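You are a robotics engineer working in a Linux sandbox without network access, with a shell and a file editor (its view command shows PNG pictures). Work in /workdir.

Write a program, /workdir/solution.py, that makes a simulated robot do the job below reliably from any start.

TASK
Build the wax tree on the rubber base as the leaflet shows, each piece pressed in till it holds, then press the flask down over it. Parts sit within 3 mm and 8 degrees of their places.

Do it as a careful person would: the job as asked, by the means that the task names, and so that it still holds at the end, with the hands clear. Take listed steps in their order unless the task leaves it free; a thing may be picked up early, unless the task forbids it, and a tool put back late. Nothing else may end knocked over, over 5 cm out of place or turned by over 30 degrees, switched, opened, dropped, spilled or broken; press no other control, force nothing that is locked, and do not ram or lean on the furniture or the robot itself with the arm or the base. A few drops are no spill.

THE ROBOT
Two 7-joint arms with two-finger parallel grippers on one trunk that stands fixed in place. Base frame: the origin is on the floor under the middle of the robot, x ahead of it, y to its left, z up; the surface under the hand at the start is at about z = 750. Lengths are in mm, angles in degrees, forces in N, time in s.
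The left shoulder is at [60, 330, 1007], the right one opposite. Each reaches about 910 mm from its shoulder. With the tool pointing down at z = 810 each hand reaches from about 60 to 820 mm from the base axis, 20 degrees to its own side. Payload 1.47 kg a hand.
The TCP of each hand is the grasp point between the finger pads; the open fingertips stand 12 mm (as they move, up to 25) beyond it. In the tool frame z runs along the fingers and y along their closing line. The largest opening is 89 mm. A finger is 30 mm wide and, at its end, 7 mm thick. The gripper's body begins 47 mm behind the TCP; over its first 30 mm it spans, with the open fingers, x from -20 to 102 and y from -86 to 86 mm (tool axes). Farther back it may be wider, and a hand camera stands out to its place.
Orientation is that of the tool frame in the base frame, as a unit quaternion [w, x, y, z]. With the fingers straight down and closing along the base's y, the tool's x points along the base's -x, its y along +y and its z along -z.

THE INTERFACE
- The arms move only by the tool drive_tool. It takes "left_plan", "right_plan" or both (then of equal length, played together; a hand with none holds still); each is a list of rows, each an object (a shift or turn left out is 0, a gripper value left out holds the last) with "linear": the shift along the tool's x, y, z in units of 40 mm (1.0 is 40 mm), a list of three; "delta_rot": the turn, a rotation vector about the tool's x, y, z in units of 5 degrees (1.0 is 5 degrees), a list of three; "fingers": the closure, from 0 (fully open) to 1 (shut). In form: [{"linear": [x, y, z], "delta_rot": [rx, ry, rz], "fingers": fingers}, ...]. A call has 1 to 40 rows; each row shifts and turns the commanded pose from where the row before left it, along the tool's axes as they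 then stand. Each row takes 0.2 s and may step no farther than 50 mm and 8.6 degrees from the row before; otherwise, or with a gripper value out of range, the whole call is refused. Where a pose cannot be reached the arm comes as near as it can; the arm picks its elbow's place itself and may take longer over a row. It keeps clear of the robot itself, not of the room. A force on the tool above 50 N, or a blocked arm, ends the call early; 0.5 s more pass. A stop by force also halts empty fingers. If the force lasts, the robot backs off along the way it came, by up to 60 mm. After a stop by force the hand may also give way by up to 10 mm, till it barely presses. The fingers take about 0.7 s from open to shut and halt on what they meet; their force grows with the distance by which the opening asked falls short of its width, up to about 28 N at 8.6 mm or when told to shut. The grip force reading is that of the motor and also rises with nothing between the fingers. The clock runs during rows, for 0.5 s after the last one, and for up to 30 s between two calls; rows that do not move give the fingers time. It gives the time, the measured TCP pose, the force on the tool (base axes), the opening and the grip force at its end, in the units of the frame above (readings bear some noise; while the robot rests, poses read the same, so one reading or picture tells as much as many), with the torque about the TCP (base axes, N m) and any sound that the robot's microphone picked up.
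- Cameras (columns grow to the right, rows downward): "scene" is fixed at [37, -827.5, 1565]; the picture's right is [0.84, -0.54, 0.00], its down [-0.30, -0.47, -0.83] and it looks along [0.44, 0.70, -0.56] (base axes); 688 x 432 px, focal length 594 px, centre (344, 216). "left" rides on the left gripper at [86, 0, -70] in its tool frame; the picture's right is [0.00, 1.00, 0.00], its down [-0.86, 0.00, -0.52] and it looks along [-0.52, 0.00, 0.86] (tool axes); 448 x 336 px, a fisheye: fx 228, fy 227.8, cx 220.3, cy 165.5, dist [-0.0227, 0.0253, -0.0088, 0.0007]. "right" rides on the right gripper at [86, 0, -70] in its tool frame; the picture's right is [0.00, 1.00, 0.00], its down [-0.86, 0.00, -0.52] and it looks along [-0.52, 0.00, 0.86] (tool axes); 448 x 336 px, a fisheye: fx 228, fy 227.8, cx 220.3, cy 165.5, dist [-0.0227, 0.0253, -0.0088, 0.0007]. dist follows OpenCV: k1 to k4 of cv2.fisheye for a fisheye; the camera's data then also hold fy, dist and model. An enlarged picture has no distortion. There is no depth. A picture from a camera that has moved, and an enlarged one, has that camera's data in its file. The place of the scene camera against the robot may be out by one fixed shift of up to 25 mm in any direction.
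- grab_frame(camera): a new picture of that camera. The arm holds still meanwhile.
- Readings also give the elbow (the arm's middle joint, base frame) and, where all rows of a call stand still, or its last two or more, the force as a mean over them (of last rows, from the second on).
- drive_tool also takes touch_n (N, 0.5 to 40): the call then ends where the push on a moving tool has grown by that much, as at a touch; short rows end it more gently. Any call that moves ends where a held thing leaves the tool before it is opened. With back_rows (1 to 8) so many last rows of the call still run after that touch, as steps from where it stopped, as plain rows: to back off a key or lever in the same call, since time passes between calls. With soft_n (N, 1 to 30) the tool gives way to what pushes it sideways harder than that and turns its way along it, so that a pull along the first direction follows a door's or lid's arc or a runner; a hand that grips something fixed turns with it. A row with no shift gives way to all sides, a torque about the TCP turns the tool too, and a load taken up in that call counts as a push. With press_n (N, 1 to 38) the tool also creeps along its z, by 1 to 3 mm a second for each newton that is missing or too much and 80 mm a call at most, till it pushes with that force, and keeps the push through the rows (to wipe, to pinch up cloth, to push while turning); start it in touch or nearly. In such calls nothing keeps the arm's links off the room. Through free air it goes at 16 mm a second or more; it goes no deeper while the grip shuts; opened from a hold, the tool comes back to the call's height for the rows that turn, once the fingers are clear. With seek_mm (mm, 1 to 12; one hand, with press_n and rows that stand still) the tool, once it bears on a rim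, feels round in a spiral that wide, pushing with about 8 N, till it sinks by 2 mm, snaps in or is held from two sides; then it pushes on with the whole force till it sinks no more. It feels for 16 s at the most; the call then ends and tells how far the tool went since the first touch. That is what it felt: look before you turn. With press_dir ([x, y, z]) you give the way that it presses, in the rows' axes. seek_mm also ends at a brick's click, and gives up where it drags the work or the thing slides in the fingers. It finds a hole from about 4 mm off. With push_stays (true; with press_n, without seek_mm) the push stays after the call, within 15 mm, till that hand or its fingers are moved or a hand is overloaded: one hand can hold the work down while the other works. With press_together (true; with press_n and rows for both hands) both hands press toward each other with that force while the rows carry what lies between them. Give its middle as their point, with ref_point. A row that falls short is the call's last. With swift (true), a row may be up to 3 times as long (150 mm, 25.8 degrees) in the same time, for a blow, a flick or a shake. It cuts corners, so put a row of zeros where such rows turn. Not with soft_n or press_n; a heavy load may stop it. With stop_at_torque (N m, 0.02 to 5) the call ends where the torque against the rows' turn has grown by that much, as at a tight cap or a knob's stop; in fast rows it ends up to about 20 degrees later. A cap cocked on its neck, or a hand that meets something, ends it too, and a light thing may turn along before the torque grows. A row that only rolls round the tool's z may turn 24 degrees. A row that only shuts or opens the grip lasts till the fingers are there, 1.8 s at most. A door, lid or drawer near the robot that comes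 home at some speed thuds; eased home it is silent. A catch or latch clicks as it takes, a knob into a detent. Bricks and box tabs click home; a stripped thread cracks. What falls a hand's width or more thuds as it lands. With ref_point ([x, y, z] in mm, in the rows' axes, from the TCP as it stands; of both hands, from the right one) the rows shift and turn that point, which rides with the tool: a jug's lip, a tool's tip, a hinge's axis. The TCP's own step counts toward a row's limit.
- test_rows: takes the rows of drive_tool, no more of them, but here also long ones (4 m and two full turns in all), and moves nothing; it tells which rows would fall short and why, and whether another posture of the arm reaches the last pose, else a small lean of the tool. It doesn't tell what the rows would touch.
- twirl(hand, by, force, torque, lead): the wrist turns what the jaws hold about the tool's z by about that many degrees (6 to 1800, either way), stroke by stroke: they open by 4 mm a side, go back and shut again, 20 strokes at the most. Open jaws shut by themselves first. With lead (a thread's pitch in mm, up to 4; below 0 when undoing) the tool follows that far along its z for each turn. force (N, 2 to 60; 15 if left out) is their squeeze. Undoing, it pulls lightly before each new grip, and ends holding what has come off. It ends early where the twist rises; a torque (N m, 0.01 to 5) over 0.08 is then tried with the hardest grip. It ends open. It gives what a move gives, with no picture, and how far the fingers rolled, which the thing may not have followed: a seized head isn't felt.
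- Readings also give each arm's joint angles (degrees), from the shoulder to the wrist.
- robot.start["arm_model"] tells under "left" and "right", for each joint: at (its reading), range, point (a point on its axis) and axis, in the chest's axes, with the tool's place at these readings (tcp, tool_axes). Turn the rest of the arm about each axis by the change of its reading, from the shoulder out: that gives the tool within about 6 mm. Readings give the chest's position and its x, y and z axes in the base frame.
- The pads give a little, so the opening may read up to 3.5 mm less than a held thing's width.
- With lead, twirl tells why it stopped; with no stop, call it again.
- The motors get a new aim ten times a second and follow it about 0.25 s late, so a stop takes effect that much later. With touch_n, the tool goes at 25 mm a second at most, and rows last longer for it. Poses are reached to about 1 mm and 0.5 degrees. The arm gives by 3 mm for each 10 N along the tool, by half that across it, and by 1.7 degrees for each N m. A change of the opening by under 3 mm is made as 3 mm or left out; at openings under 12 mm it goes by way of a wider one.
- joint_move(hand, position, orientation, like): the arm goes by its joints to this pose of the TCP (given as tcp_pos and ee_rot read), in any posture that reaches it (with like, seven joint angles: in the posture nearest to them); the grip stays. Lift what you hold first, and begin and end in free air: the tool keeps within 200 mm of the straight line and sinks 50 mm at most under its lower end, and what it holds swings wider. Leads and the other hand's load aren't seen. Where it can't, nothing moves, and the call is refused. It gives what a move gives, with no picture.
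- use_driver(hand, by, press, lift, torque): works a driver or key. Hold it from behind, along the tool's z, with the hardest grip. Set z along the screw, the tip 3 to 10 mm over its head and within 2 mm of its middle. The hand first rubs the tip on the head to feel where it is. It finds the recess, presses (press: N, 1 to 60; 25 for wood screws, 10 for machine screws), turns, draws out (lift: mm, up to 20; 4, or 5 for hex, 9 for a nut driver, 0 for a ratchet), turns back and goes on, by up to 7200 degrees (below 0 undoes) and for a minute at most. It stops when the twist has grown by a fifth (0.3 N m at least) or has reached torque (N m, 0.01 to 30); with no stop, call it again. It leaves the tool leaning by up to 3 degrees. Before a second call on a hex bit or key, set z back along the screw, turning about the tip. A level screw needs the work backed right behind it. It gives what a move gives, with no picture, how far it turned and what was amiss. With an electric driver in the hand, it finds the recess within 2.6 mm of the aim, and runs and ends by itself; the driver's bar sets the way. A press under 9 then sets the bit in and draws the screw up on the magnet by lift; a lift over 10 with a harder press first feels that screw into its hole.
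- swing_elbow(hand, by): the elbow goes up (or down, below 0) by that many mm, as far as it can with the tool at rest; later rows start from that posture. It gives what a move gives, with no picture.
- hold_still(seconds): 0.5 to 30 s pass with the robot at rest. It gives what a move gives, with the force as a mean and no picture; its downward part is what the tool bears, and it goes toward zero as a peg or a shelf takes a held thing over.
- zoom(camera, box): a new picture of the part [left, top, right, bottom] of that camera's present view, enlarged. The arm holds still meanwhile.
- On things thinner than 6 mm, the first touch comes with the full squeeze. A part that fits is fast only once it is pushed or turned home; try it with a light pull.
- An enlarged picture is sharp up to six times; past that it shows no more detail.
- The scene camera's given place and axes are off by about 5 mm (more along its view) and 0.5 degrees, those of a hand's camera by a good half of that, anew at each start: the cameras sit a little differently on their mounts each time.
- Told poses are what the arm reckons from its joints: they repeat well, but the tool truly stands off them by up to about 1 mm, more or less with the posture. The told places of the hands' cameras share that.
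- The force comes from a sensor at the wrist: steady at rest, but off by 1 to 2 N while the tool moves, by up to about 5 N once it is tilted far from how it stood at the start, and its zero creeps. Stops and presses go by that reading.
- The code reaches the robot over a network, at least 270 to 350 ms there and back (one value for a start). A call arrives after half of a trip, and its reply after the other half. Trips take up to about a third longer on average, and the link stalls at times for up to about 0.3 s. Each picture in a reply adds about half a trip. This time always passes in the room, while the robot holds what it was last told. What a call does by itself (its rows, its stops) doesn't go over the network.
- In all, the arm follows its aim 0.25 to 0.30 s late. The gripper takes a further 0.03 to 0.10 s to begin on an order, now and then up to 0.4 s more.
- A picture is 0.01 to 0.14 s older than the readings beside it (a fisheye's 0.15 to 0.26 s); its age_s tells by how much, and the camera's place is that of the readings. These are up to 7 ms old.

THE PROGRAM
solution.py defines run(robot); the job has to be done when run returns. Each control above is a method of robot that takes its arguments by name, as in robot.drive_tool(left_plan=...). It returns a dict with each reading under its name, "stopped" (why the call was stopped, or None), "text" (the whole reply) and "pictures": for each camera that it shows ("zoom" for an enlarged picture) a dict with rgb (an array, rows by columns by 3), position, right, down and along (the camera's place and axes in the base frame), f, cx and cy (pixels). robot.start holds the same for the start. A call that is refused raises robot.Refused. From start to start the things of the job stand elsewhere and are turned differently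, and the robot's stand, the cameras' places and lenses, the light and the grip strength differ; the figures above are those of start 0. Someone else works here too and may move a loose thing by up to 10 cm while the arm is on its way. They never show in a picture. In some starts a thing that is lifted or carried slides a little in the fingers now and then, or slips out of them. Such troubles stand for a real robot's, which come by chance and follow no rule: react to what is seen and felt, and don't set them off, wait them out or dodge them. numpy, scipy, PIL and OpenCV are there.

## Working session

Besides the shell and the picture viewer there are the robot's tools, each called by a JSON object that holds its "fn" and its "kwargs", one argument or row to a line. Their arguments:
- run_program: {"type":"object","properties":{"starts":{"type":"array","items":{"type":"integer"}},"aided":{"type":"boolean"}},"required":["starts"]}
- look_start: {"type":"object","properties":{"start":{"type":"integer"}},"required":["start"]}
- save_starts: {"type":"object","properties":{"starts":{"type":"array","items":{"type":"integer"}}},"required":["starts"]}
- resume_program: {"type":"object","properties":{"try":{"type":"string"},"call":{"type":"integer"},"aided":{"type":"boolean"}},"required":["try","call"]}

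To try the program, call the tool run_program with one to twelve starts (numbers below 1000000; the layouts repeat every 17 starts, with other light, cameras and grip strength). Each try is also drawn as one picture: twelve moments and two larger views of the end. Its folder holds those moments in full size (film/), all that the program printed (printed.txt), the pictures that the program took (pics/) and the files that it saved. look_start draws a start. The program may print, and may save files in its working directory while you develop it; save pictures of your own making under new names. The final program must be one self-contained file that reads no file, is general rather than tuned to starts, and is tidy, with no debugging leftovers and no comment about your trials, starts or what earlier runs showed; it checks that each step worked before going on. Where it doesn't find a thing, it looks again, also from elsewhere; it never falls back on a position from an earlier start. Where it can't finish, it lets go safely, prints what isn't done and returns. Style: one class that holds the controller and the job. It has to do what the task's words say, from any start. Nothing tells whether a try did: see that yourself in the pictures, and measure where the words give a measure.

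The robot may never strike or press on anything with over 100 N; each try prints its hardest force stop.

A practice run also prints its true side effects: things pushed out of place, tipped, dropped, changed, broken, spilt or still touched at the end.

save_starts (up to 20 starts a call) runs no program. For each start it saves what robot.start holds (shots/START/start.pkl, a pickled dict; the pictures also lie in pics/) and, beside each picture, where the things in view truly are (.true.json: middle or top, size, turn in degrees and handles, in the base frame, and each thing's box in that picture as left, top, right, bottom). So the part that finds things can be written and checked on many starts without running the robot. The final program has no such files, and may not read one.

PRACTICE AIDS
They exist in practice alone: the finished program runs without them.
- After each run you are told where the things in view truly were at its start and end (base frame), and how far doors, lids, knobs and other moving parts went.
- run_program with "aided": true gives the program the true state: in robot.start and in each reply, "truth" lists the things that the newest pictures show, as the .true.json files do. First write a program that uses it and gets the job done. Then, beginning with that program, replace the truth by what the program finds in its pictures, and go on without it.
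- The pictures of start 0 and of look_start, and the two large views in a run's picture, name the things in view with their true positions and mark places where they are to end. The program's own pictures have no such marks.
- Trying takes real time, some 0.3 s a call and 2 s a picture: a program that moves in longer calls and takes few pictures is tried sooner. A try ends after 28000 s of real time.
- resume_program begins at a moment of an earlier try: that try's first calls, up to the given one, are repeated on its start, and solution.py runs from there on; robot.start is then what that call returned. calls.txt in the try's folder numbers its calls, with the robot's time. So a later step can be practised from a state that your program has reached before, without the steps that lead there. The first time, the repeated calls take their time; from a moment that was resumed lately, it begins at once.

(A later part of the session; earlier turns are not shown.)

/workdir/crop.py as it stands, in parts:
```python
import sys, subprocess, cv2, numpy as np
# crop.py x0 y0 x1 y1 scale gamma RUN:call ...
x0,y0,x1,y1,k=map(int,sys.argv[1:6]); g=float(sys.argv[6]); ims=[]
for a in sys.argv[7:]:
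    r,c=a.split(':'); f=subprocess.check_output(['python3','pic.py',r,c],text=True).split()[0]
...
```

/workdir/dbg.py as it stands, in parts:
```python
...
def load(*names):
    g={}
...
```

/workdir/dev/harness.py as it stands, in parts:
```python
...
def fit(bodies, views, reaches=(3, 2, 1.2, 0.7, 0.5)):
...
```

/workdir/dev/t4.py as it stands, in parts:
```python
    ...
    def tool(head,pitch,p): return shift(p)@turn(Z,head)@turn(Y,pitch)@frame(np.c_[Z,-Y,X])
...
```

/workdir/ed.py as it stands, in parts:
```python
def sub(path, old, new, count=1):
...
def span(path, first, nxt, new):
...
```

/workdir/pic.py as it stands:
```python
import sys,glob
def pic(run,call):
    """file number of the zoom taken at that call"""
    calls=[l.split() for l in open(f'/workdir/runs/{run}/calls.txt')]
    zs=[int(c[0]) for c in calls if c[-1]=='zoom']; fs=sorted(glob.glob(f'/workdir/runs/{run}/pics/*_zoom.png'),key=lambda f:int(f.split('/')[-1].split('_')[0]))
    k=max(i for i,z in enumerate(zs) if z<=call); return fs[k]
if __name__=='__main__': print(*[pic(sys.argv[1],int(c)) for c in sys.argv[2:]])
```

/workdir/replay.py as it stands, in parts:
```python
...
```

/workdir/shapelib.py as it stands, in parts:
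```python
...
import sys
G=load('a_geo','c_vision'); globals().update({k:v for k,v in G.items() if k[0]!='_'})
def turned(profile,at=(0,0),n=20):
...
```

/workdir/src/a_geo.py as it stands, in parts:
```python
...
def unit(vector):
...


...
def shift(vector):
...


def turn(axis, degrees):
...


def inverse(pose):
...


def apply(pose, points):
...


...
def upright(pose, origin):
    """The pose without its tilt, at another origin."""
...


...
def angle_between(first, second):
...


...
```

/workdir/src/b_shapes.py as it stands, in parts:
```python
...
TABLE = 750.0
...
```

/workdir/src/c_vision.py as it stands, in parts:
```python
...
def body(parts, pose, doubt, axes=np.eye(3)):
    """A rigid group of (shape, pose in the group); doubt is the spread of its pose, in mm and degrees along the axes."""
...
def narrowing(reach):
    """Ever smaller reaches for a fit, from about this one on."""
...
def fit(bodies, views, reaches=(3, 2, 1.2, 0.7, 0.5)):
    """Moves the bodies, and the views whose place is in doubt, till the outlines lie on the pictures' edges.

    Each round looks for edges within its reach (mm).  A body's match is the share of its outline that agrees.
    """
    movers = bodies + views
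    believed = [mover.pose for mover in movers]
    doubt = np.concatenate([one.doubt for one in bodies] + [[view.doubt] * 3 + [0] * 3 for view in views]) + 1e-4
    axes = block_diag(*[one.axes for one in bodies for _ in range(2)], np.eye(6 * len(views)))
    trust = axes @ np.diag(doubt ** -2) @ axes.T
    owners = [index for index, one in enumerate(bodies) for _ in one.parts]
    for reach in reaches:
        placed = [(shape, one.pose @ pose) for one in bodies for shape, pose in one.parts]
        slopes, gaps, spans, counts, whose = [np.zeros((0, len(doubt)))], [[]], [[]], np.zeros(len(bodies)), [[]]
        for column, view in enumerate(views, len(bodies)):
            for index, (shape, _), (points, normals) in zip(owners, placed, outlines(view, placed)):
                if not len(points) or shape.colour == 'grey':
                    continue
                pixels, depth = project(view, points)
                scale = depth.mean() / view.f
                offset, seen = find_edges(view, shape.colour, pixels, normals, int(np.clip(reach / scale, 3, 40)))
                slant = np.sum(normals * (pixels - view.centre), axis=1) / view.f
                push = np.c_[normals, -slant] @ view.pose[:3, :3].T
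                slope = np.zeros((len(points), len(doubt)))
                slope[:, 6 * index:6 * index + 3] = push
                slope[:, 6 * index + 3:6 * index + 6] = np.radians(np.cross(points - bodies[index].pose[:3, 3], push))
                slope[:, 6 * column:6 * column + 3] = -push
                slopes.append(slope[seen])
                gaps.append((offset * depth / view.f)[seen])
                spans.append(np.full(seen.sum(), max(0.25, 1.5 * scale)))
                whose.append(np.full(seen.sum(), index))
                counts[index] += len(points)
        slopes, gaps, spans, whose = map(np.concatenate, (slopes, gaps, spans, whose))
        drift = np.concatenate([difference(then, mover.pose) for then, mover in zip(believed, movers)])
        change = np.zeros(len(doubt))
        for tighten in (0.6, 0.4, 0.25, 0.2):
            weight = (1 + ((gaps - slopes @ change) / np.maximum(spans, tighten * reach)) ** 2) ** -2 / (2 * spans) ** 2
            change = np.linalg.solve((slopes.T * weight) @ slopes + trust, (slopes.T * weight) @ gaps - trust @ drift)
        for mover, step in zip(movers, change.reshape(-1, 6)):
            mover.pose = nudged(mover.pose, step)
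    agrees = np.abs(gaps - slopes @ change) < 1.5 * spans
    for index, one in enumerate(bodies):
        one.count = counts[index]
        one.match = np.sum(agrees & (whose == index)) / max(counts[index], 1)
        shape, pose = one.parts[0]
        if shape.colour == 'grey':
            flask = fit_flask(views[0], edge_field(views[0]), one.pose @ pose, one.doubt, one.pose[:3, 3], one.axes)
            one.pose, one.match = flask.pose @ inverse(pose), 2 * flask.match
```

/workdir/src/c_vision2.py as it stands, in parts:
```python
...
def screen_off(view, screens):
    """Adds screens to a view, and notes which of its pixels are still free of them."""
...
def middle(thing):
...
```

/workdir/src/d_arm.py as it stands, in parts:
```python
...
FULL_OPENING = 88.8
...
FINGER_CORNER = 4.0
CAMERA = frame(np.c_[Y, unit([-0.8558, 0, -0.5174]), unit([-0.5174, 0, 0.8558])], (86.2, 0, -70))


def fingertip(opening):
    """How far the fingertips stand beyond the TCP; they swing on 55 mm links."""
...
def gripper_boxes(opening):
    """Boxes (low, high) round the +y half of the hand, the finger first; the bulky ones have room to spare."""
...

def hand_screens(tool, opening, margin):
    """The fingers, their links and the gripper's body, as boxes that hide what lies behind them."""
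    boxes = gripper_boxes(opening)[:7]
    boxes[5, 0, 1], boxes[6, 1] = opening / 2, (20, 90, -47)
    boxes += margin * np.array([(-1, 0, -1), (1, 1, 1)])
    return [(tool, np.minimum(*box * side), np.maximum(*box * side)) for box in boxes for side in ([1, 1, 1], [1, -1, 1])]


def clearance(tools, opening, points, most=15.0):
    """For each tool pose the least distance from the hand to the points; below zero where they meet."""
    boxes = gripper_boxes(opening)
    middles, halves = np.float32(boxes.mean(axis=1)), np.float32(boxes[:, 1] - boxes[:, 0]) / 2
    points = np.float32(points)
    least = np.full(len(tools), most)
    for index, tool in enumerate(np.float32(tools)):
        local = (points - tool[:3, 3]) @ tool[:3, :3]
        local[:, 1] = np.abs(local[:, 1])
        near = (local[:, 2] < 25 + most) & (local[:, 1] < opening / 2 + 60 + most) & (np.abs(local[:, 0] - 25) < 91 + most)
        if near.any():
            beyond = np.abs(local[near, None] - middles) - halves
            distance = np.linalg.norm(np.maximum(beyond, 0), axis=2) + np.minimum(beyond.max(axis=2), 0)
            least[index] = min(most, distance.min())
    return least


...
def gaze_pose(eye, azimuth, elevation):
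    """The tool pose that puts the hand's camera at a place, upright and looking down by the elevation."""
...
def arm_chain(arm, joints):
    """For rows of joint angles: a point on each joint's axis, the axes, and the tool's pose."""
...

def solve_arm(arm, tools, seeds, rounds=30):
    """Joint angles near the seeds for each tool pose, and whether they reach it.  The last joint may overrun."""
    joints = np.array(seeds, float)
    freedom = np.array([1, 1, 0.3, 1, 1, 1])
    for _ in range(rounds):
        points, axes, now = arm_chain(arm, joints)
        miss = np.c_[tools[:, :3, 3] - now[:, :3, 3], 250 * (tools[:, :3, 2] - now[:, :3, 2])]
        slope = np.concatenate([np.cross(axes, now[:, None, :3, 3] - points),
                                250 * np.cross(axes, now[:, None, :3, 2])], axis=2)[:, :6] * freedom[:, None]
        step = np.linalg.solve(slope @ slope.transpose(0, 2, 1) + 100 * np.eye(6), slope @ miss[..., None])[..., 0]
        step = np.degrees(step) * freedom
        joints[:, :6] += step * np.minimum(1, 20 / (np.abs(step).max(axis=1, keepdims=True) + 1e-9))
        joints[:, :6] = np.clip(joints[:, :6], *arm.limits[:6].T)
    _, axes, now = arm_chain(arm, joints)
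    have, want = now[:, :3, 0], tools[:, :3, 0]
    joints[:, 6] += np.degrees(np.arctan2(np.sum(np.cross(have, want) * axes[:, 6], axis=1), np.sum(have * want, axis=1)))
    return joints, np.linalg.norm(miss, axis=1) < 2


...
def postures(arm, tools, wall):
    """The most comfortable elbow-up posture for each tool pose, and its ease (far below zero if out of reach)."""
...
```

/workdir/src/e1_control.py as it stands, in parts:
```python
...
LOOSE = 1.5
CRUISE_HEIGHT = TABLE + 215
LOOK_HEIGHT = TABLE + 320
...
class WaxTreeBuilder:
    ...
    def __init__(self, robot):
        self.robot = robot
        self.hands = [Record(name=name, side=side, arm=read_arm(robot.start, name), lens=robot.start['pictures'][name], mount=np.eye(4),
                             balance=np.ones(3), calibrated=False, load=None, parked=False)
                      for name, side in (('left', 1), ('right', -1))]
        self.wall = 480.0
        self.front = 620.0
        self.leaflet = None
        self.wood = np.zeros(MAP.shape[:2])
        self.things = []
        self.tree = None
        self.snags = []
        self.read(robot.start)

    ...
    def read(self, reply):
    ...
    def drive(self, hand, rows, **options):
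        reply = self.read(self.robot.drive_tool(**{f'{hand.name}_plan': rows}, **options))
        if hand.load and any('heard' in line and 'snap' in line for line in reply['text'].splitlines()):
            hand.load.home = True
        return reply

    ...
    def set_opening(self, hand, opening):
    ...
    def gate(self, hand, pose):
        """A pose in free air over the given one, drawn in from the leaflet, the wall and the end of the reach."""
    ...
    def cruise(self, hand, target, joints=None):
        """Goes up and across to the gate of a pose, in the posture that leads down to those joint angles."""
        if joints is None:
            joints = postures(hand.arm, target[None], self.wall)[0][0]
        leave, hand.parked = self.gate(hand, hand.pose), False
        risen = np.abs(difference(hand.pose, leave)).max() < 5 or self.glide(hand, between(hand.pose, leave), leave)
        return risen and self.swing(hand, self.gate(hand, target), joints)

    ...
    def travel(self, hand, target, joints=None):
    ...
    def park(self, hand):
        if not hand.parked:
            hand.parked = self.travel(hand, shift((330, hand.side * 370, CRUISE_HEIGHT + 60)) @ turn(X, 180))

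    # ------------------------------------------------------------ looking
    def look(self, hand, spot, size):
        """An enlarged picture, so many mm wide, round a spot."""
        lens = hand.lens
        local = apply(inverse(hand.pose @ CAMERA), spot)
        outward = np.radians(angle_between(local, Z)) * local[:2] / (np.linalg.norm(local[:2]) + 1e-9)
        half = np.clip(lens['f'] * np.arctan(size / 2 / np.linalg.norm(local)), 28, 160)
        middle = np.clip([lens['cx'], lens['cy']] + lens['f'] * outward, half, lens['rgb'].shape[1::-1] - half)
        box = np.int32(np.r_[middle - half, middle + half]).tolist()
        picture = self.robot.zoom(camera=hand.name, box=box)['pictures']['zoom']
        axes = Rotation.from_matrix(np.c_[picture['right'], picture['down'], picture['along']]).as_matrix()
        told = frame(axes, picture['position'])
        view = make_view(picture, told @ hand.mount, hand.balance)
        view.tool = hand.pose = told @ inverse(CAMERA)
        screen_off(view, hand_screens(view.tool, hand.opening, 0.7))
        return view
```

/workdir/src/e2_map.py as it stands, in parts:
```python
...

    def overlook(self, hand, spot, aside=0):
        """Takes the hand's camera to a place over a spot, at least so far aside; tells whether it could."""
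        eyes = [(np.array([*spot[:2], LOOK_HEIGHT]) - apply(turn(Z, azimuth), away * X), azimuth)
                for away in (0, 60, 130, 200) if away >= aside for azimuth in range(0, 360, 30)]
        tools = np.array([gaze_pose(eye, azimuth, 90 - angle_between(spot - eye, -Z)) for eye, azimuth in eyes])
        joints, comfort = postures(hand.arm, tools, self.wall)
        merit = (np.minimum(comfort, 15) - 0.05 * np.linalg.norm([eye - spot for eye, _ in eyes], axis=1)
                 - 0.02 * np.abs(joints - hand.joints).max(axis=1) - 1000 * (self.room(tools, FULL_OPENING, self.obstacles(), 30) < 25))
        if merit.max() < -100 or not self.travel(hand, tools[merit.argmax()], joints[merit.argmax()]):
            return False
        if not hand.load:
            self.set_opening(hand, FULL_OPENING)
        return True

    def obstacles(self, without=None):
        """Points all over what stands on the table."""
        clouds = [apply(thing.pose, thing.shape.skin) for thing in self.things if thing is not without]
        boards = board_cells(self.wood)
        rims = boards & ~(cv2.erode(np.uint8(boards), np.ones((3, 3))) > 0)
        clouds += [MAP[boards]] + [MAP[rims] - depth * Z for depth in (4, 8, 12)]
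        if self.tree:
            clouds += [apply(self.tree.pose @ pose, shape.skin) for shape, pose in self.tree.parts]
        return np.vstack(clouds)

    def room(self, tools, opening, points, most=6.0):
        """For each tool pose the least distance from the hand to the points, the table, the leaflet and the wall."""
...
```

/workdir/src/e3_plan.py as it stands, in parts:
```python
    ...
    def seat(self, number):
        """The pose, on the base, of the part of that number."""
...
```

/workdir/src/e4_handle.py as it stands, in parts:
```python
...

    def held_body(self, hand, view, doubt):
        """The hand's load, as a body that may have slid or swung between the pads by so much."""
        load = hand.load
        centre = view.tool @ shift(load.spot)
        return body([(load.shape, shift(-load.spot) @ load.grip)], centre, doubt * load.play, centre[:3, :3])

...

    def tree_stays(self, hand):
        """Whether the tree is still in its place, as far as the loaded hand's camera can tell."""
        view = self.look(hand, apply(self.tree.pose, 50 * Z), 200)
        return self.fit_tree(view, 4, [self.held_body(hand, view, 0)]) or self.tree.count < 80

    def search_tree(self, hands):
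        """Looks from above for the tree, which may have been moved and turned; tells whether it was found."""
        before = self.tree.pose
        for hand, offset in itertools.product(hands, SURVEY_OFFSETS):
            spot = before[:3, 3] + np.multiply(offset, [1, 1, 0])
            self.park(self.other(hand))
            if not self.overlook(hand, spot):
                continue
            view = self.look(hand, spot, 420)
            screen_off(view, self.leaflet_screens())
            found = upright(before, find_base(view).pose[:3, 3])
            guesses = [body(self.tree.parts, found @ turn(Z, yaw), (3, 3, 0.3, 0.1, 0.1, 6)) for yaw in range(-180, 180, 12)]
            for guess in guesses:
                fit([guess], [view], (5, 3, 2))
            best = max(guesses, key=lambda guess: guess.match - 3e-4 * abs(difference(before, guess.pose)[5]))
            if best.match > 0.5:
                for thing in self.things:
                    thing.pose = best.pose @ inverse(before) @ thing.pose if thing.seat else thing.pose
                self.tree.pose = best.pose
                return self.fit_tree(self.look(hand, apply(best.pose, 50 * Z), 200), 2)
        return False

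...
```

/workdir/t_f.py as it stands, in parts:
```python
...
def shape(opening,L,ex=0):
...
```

View /workdir/v/m.jpg

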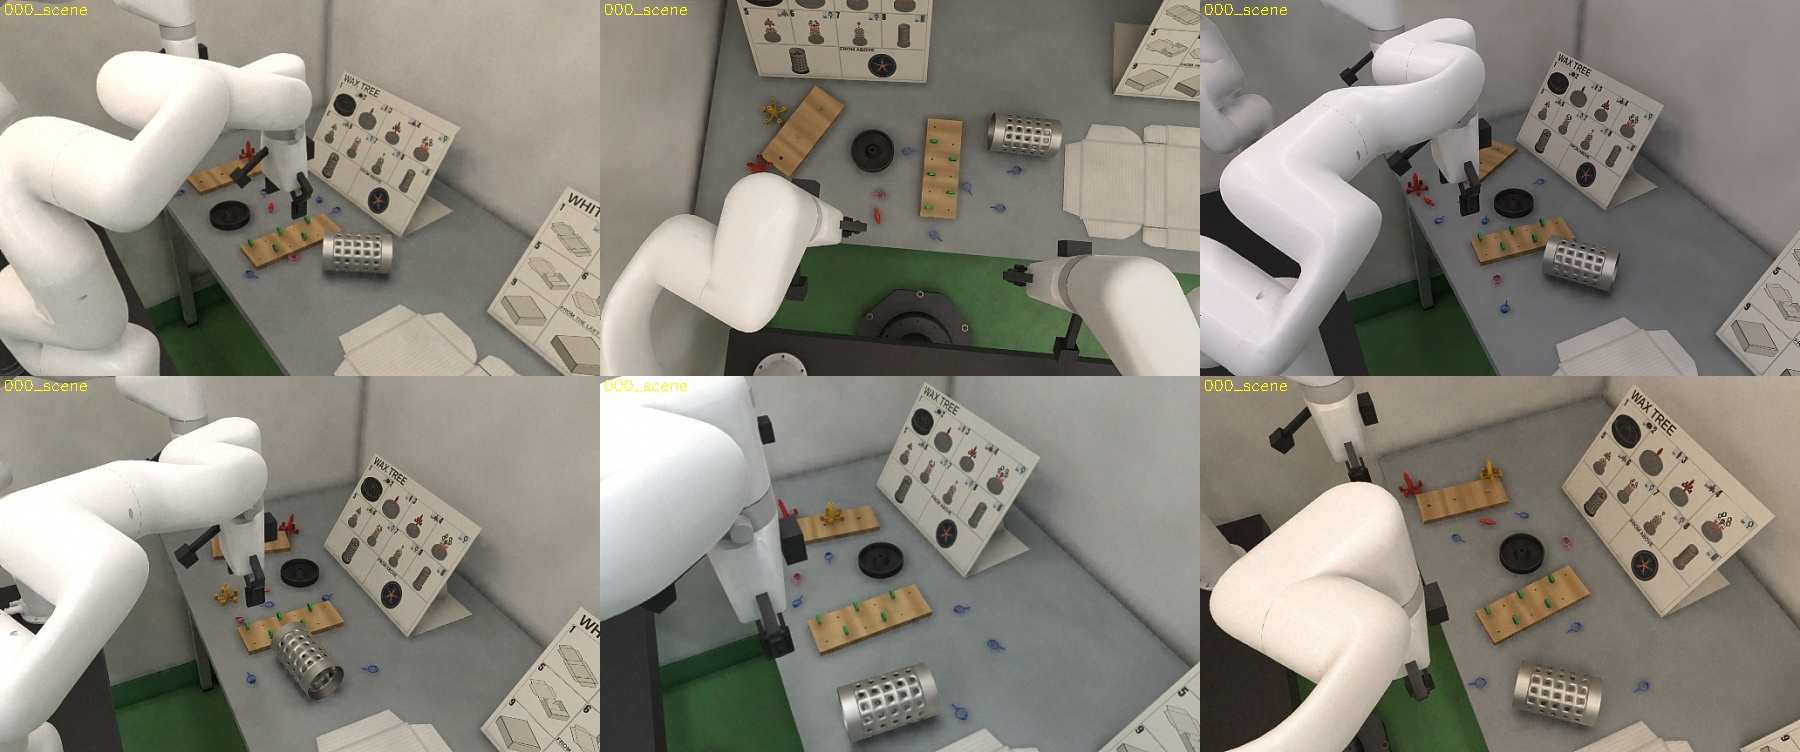

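```bash
cd /workdir && cp -r src bak/src_023
python3 - <<'EOF'
from ed import *
# ---- fit: per view match
sub('c_vision',"""        slopes, gaps, spans, counts, whose = [np.zeros((0, len(doubt)))], [[]], [[]], np.zeros(len(bodies)), [[]]
""","""        slopes, gaps, spans, whose, counts = [np.zeros((0, len(doubt)))], [[]], [[]], [[]], np.zeros((len(bodies), len(views)))
""")
sub('c_vision',"""                whose.append(np.full(seen.sum(), index))
                counts[index] += len(points)
""","""                whose.append(np.full(seen.sum(), index * len(views) + column - len(bodies)))
                counts[index, column - len(bodies)] += len(points)
""")
sub('c_vision',"""    agrees = np.abs(gaps - slopes @ change) < 1.5 * spans
    for index, one in enumerate(bodies):
        one.count = counts[index]
        one.match = np.sum(agrees & (whose == index)) / max(counts[index], 1)
""","""    agreeing = np.bincount(np.int32(whose), np.abs(gaps - slopes @ change) < 1.5 * spans, counts.size).reshape(counts.shape)
    for one, agrees, count in zip(bodies, agreeing, counts):
        one.count, one.match = count.sum(), min((agrees / np.maximum(count, 1))[count >= min(count.max(), 15)])
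""")
sub('c_vision',"A body's match is the share of its outline that agrees.","A body's match is the share of its outline that agrees,\n    in the view where that is least.")
# ---- screens
span('d_arm','def hand_screens','def clearance','''def hand_screens(tool, opening, count=None):
    """The first so many of the hand's boxes, from the fingers back, as screens that hide what lies behind them."""
    boxes = gripper_boxes(opening)[:count]
    boxes[5, 0, 1], boxes[6, 1] = opening / 2, (20, 90, -47)
    boxes += 0.7 * np.array([(-1, 0, -1), (1, 1, 1)])
    return [(tool, np.minimum(*box * side), np.maximum(*box * side)) for box in boxes for side in ([1, 1, 1], [1, -1, 1])]


''')
sub('d_arm','def solve_arm','''def arm_balls(arm, joints):
    """For rows of joint angles the middles of balls that enclose the arm and its hand, and their radii."""
    points, _, tools = arm_chain(arm, joints)
    links = [np.linspace(points[:, start], points[:, end], 5, axis=1) for start, end in ((1, 3), (3, 4), (4, 6))]
    hand = HAND_BALLS[:, :3] @ tools[:, :3, :3].transpose(0, 2, 1) + tools[:, None, :3, 3]
    return np.concatenate([*links, hand], axis=1), np.r_[[70] * 15, HAND_BALLS[:, 3]]


def solve_arm''')
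sub('d_arm',"(86.2, 0, -70))\n","""(86.2, 0, -70))
HAND_BALLS = np.array([(0, 0, -260, 65), (0, 0, -190, 65), (0, 0, -120, 65), (88, 0, -85, 42),
                       (0, 45, -45, 40), (0, -45, -45, 40), (0, 40, 0, 25), (0, -40, 0, 25)])
""")
sub('e1_control',"screen_off(view, hand_screens(view.tool, hand.opening, 0.7))\n        return view\n\n\n","screen_off(view, hand_screens(view.tool, hand.opening, 7) + hand_screens(self.other(hand).pose, self.other(hand).opening))\n        return view\n\n")
sub('e1_control',"load=None, parked=False)","load=None, station=None)")
sub('e1_control',"leave, hand.parked = self.gate(hand, hand.pose), False","leave, hand.station = self.gate(hand, hand.pose), None")
sub('e1_control',"""        if not hand.parked:
            hand.parked = self.travel(hand, shift((330, hand.side * 370, CRUISE_HEIGHT + 60)) @ turn(X, 180))
""","""        if hand.station != 'parked' and self.travel(hand, shift((330, hand.side * 370, CRUISE_HEIGHT + 60)) @ turn(X, 180)):
            hand.station = 'parked'
""")
sub('e1_control',"if hand.load and any('heard' in line and 'snap' in line for line in reply['text'].splitlines()):","if hand.load and 'snap' in str(reply.get('heard')):")
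span('e2_map','    def overlook','    def obstacles','''    def best_lookout(self, hand, tools, merit):
        """Of these poses for looking, the best that is in reach and clear of everything, with its joint angles."""
        other = self.other(hand)
        joints, comfort = postures(hand.arm, tools, self.wall)
        (own, radii), (others, _) = arm_balls(hand.arm, joints), arm_balls(other.arm, other.joints[None])
        apart = (np.linalg.norm(own[:, :, None] - others, axis=3) - radii[:, None] - radii).min(axis=(1, 2))
        merit = merit + np.minimum(comfort, 15) + 0.1 * np.minimum(apart, 70) - 0.02 * np.abs(joints - hand.joints).max(axis=1)
        merit[(comfort < 0) | (apart < 20) | (self.room(tools, FULL_OPENING, self.obstacles(), 30) < 25)] = -np.inf
        return (tools[merit.argmax()], joints[merit.argmax()]) if np.isfinite(merit.max()) else None

    def go_and_look(self, hand, tools, merit):
        lookout = self.best_lookout(hand, tools, merit)
        if not (lookout and self.travel(hand, *lookout)):
            return False
        if not hand.load and hand.opening < FULL_OPENING - 5:
            self.set_opening(hand, FULL_OPENING)
        return True

    def overlook(self, hand, spot, aside=0):
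        """Takes the hand's camera to a place over a spot, at least so far aside; tells whether it could."""
        eyes = [(np.array([*spot[:2], LOOK_HEIGHT]) - apply(turn(Z, azimuth), away * X), azimuth)
                for away in (0, 60, 130, 200) if away >= aside for azimuth in range(0, 360, 30)]
        tools = np.array([gaze_pose(eye, azimuth, 90 - angle_between(spot - eye, -Z)) for eye, azimuth in eyes])
        return self.go_and_look(hand, tools, -0.05 * np.linalg.norm([eye - spot for eye, _ in eyes], axis=1))

    def watch(self, hand, tool):
        """Takes the other hand's camera to where it will see the lower end of this hand's load, with the tool there."""
        spot, things = apply(tool @ hand.load.grip, 4 * Z), cKDTree(self.obstacles())
        own_sight, tools, merit = unit(spot - (tool @ CAMERA)[:3, 3]), [], []
        for azimuth, elevation in itertools.product(range(0, 360, 15), (22, 32, 42)):
            way = (turn(Z, azimuth) @ turn(Y, elevation))[:3, 0]
            ray = spot - np.arange(4, 200, 3)[:, None] * way
            gap = min(things.query(ray)[0].min(), clearance(tool[None], hand.opening, ray)[0], 6)
            across = np.linalg.norm(np.cross(way, own_sight))
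            for distance, steeper in itertools.product((260, 320, 390), (0, 15)) if gap > 2.5 and across > 0.5 else ():
                tools.append(gaze_pose(spot - distance * way, azimuth + 180, 180 - elevation - steeper))
                merit.append(2 * gap + 20 * across - 0.04 * distance - 0.2 * elevation)
        if tools and self.go_and_look(self.other(hand), np.array(tools), np.array(merit)):
            self.other(hand).station = 'watching'

''')
span('e4_handle','','    def tree_stays','') if False else None
EOF
cat ed.py; python3 - <<'EOF'
import pickle,numpy as np
np.set_printoptions(precision=0,suppress=True)
s=pickle.load(open('/workdir/shots/0/start.pkl','rb')); print(np.array(s['arm_model']['left']['point']), s['arm_model']['left']['tcp'])
EOF
```

```text
def sub(path, old, new, count=1):
    path='/workdir/src/'+path+'.py' if '/' not in path else '/workdir/'+path
    s=open(path).read(); assert old in s, (path, old); open(path,'w').write(s.replace(old,new,count))
def span(path, first, nxt, new):
    path='/workdir/src/'+path+'.py' if '/' not in path else '/workdir/'+path
    s=open(path).read(); a=s.index(first); b=s.index(nxt,a+1) if nxt else len(s); open(path,'w').write(s[:a]+new+s[b:])
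[[ 60. 330.   0.]
 [ 60. 330.   0.]
 [-40. 403. 265.]
 [  5. 388. 287.]
 [331. 260. 314.]
 [331. 260. 314.]
 [401. 231. 217.]] [401.2, 231.2, 67.0]Traceback (most recent call last):
  File "<stdin>", line 43, in <module>
  File "/workdir/ed.py", line 3, in sub
    s=open(path).read(); assert old in s, (path, old); open(path,'w').write(s.replace(old,new,count))
                                ^^^^^^^^
AssertionError: ('/workdir/src/e1_control.py', 'screen_off(view, hand_screens(view.tool, hand.opening, 0.7))\n        return view\n\n\n')
```

```bash
cd /workdir && tail -5 src/e1_control.py | cat -A | cut -c1-100; head -3 src/e2_map.py | cat -A | cut -c1-80
python3 - <<'EOF'
from ed import *
sub('e1_control',"screen_off(view, hand_screens(view.tool, hand.opening, 0.7))\n        return view\n\n","screen_off(view, hand_screens(view.tool, hand.opening, 7) + hand_screens(self.other(hand).pose, self.other(hand).opening))\n        return view\n")
sub('e1_control',"load=None, parked=False)","load=None, station=None)")
sub('e1_control',"leave, hand.parked = self.gate(hand, hand.pose), False","leave, hand.station = self.gate(hand, hand.pose), None")
sub('e1_control',"""        if not hand.parked:
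            hand.parked = self.travel(hand, shift((330, hand.side * 370, CRUISE_HEIGHT + 60)) @ turn(X, 180))
""","""        if hand.station != 'parked' and self.travel(hand, shift((330, hand.side * 370, CRUISE_HEIGHT + 60)) @ turn(X, 180)):
            hand.station = 'parked'
""")
sub('e1_control',"if hand.load and any('heard' in line and 'snap' in line for line in reply['text'].splitlines()):","if hand.load and 'snap' in str(reply.get('heard')):")
span('e2_map','    def overlook','    def obstacles','''    def best_lookout(self, hand, tools, merit):
        """Of these poses for looking, the best that is in reach and clear of everything, with its joint angles."""
        other = self.other(hand)
        joints, comfort = postures(hand.arm, tools, self.wall)
        (own, radii), (others, _) = arm_balls(hand.arm, joints), arm_balls(other.arm, other.joints[None])
        apart = (np.linalg.norm(own[:, :, None] - others, axis=3) - radii[:, None] - radii).min(axis=(1, 2))
        merit = merit + np.minimum(comfort, 15) + 0.1 * np.minimum(apart, 70) - 0.02 * np.abs(joints - hand.joints).max(axis=1)
        merit[(comfort < 0) | (apart < 20) | (self.room(tools, FULL_OPENING, self.obstacles(), 30) < 25)] = -np.inf
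        return (tools[merit.argmax()], joints[merit.argmax()]) if np.isfinite(merit.max()) else None

    def go_and_look(self, hand, tools, merit):
        lookout = self.best_lookout(hand, tools, merit)
        if not (lookout and self.travel(hand, *lookout)):
            return False
        if not hand.load and hand.opening < FULL_OPENING - 5:
            self.set_opening(hand, FULL_OPENING)
        return True

    def overlook(self, hand, spot, aside=0):
        """Takes the hand's camera to a place over a spot, at least so far aside; tells whether it could."""
        eyes = [(np.array([*spot[:2], LOOK_HEIGHT]) - apply(turn(Z, azimuth), away * X), azimuth)
                for away in (0, 60, 130, 200) if away >= aside for azimuth in range(0, 360, 30)]
        tools = np.array([gaze_pose(eye, azimuth, 90 - angle_between(spot - eye, -Z)) for eye, azimuth in eyes])
        return self.go_and_look(hand, tools, -0.05 * np.linalg.norm([eye - spot for eye, _ in eyes], axis=1))

    def watch(self, hand, tool):
        """Takes the other hand's camera to where it will see the lower end of this hand's load, with the tool there."""
        spot, things = apply(tool @ hand.load.grip, 4 * Z), cKDTree(self.obstacles())
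        own_sight, tools, merit = unit(spot - (tool @ CAMERA)[:3, 3]), [], []
        for azimuth, elevation in itertools.product(range(0, 360, 15), (22, 32, 42)):
            way = (turn(Z, azimuth) @ turn(Y, elevation))[:3, 0]
            ray = spot - np.arange(4, 200, 3)[:, None] * way
            gap = min(things.query(ray)[0].min(), clearance(tool[None], hand.opening, ray)[0], 6)
            across = np.linalg.norm(np.cross(way, own_sight))
            for distance, steeper in itertools.product((260, 320, 390), (0, 15)) if gap > 2.5 and across > 0.5 else ():
                tools.append(gaze_pose(spot - distance * way, azimuth + 180, 180 - elevation - steeper))
                merit.append(2 * gap + 20 * across - 0.04 * distance - 0.2 * elevation)
        if tools and self.go_and_look(self.other(hand), np.array(tools), np.array(merit)):
            self.other(hand).station = 'watching'

''')
sub('d_arm',"for start, end in ((1, 3), (3, 4), (4, 6))]","for start, end in ((1, 3), (3, 4))]")
sub('d_arm',"np.r_[[70] * 15, HAND_BALLS[:, 3]]","np.r_[[75] * 10, HAND_BALLS[:, 3]]")
EOF
cat bench.py; cat t_plan.py; grep -n "hand_screens\|parked" *.py dev/*.py | grep -v "^solution\|^old_"
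```

```text
        view = make_view(picture, told @ hand.mount, hand.balance)$
        view.tool = hand.pose = told @ inverse(CAMERA)$
        screen_off(view, hand_screens(view.tool, hand.opening, 0.7))$
        return view$
$
$
    def calibrate(self, hand):$
        """Balances the camera's colours on the table, and finds its place on th
from dbg import *
import time
G=loadall(); globals().update(G)
MAPS=pickle.load(open('maps.pkl','rb'))
def builder(n):
    b=WaxTreeBuilder(Record(start=pickle.load(open(f'shots/{n}/start.pkl','rb')))); m=MAPS[n]
    b.things=[thing_at(k,P,1) for k,P in m['things']]; b.wood=m['wood'].copy(); b.leaflet=m['leaflet']; b.wall=m['wall']
    base=[t for t in b.things if t.kind=='base'][0]; b.things=[t for t in b.things if t is not base]
    b.tree=body([(SHAPES['base'],np.eye(4))],base.pose,1)
    return b
from bench import *
from multiprocessing import Pool
import sys
def one(n):
    b=builder(n); t0=time.time(); hd=b.best_heading(); b.tree.pose=b.tree.pose@turn(Z,hd); out=['S%d h%d'%(n,hd)]
    for kind in BUILD_ORDER[1:-1]:
        t=[t for t in b.things if t.kind==kind][0]; s=kind[:2]+':'
        for k in range(4):
            p=b.route(t)
            if p is None: s+='STUCK%s'%np.int32(middle(t)[:2]); break
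            top=p.aim=='seat' and p.goal[2,3]>865 and kind!='dome'
            s+=('T' if top else p.aim[0])+p.hand.name[0].upper()+{'grasps':'','rough_grasps':'~','peg_grasps':'!'}[p.choose.__name__]
            if min(p.room,p.there)<1.5 or p.comfort<8: s+='(%.1f,%.1f,e%.0f)'%(p.room,p.there,p.comfort)
            if p.aim=='home': break
            t.pose=p.goal; t.seat=p.seat
            if t.seat: t.pose=shift((1.5-min(DEPTHS[kind]/3,6))*Z)@t.pose
        out.append(s); b.things=[u for u in b.things if u is not t]
        b.tree.parts.append((SHAPES[kind],b.seat(len(b.tree.parts))))
    return ' '.join(out)+' %.0fs'%(time.time()-t0)
if __name__=='__main__':
    with Pool(2) as P:
        for r in P.imap(one,[int(a) for a in sys.argv[1:]] or range(17)): print(r)
replay.py:11:    v=make_view(p,told@hand.mount,hand.balance); v.tool=told@inverse(CAMERA); screen_off(v,hand_screens(v.tool,opening,.7)); return v
t.py:6:        v=toview(G,l); screen_off(v,hand_screens(v.tool,88.8,.7)); t=find_base(v)
t_leaf.py:8:            v=toview(G,l); screen_off(v,hand_screens(v.tool,88.8,3))
t_leaf.py:18:        v=toview(G,l,bal[l['hand']]); v.pose=v.pose@mount[l['hand']]; screen_off(v,hand_screens(v.tool,l['opening'],1.5)); v.l=l; out.append(v)
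```

```bash
cd /workdir && sed -i 's/hand_screens(v.tool,opening,.7)/hand_screens(v.tool,opening,7)/' replay.py && python3 - <<'EOF'
from ed import *
span('e3_plan','    def held_body','    def search_tree','''    def held_body(self, hand, doubt, slide=(0, 0, 0)):
        """The hand's load, as a body that may have slid or swung between the pads by so much."""
        load = hand.load
        centre = hand.pose @ shift(load.spot + slide)
        return body([(load.shape, shift(-load.spot) @ load.grip)], centre, doubt * load.play, centre[:3, :3])

    def holds(self, hand):
        return hand.load is not None and hand.opening > hand.load.width / 2

    def note_grip(self, hand, held, views):
        """Notes the load's fitted pose, after a wider search if that fits badly; tells whether the load was found."""
        if not self.holds(hand):
            return False
        if held.match < 0.55:
            guesses = [self.held_body(hand, 4, (x, 0, z)) for x in (-7, 0, 7) for z in (-16, -8, 0, 8)]
            for guess in guesses:
                fit([guess, body(self.tree.parts, self.tree.pose, 0)], views, narrowing(8))
            held = max([held, *guesses], key=lambda guess: guess.match + 0.08 * (guess is held))
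        if held.match > 0.35:
            hand.load.grip = inverse(hand.pose) @ held.pose @ held.parts[0][1]
        return held.match > 0.35

    def examine(self, hand, doubt=1.0):
        """Finds how the load sits between the fingers; tells whether it is still there."""
        load = hand.load
        view = self.look(hand, apply(hand.pose @ load.grip, load.shape.middle), 3 * load.shape.middle[2] + 10)
        held = self.held_body(hand, doubt)
        fit([held], [view], narrowing(4 * doubt))
        return self.note_grip(hand, held, [view])

    def fit_tree(self, views, doubt, others=()):
        """Fits the tree, which may have slid by so much, along with other bodies; tells whether it is there."""
        tree = self.tree
        before = tree.pose
        tree.pose, tree.doubt = upright(before, [*before[:2, 3], TABLE]), np.array([doubt, doubt, 0.3, 0.1, 0.1, doubt])
        seated = [thing for thing in self.things if thing.seat]
        for thing in seated:
            thing.doubt = np.array([doubt, doubt, 0.5, 3, 3, 8])
        fit([tree, *seated, *others], views, narrowing(3 * doubt))
        for thing in seated:
            thing.pose = upright(thing.pose, apply(tree.pose @ self.seat(thing.seat), LOOSE * Z))
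        return tree.match > TREE_MATCH

    def sight_up(self, hand, size, doubt):
        """Fits the load and the tree in this hand's picture and the watching hand's; tells whether both are there."""
        spot, watcher = (hand.pose @ hand.load.grip)[:3, 3], self.other(hand)
        views = [self.look(hand, spot, size)]
        if watcher.station == 'watching':
            views.append(self.look(watcher, spot, size))
            views[1].doubt = 3
            fit([body(self.tree.parts, self.tree.pose, 0)], views[1:], narrowing(8))
        held = self.held_body(hand, 1.5)
        there = self.fit_tree(views, doubt, [held])
        views[-1].doubt = 0
        return there and self.note_grip(hand, held, views)

    def tree_stays(self, hand):
        """Whether the tree is still in its place, as far as the loaded hand's camera can tell."""
        view = self.look(hand, apply(self.tree.pose, 50 * Z), 200)
        return self.fit_tree([view], 4, [self.held_body(hand, 0)]) or self.tree.count < 80

''')
sub('e3_plan',"self.fit_tree(self.look(hand, apply(best.pose, 50 * Z), 200), 2)","self.fit_tree([self.look(hand, apply(best.pose, 50 * Z), 200)], 2)") if 'def search_tree' in open('src/e3_plan.py').read() else print('search_tree in e4')
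EOF
grep -n "def " src/e3_plan.py src/e4_handle.py | cut -c1-90
```

```text
src/e3_plan.py:4:    def plan(self, thing, goals, choose=grasps):
src/e3_plan.py:23:    def placing(self, hand, kind, holds, width, goals, points, merit=(0,
src/e3_plan.py:45:    def swept_room(self, stages, opening, points):
src/e3_plan.py:54:    def working_postures(self, hand, tools, rise=70):
src/e3_plan.py:60:    def ease_from_above(self, spot, yaws):
src/e3_plan.py:69:    def best_heading(self):
src/e3_plan.py:75:    def seat(self, number):
src/e3_plan.py:80:    def seats(self, number, period):
src/e3_plan.py:84:    def rests(self, kind, number):
src/e3_plan.py:92:    def routes(self, thing):
src/e3_plan.py:110:    def route(self, thing):
src/e3_plan.py:118:    def free_places(self, thing):
src/e4_handle.py:4:    def held_body(self, hand, view, doubt):
src/e4_handle.py:10:    def holds(self, hand):
src/e4_handle.py:13:    def examine(self, hand, doubt=1.0):
src/e4_handle.py:22:    def fit_tree(self, view, doubt, others=()):
src/e4_handle.py:35:    def sight_up(self, hand, size, doubt, slip=0.5):
src/e4_handle.py:44:    def tree_stays(self, hand):
src/e4_handle.py:49:    def search_tree(self, hands):
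src/e4_handle.py:71:    def sight_thing(self, hand, thing, doubt):
src/e4_handle.py:83:    def pick(self, thing, plan):
src/e4_handle.py:109:    def lift(self, hand):
src/e4_handle.py:113:    def twist(self, hand, goal):
src/e4_handle.py:122:    def insert(self, hand, number, goal, joints):
src/e4_handle.py:127:        def over(height):
src/e4_handle.py:130:        def height():
src/e4_handle.py:157:    def sits(self, hand, number):
src/e4_handle.py:162:    def push(self, hand, force, **options):
src/e4_handle.py:167:    def press(self, hand):
src/e4_handle.py:170:    def release(self, hand):
src/e4_handle.py:176:    def set_down(self, hand, goal, joints):
src/e4_handle.py:187:    def recover(self, hand):Traceback (most recent call last):
  File "<stdin>", line 2, in <module>
  File "/workdir/ed.py", line 6, in span
    s=open(path).read(); a=s.index(first); b=s.index(nxt,a+1) if nxt else len(s); open(path,'w').write(s[:a]+new+s[b:])
                           ~~~~~~~^^^^^^^
ValueError: substring not found
```

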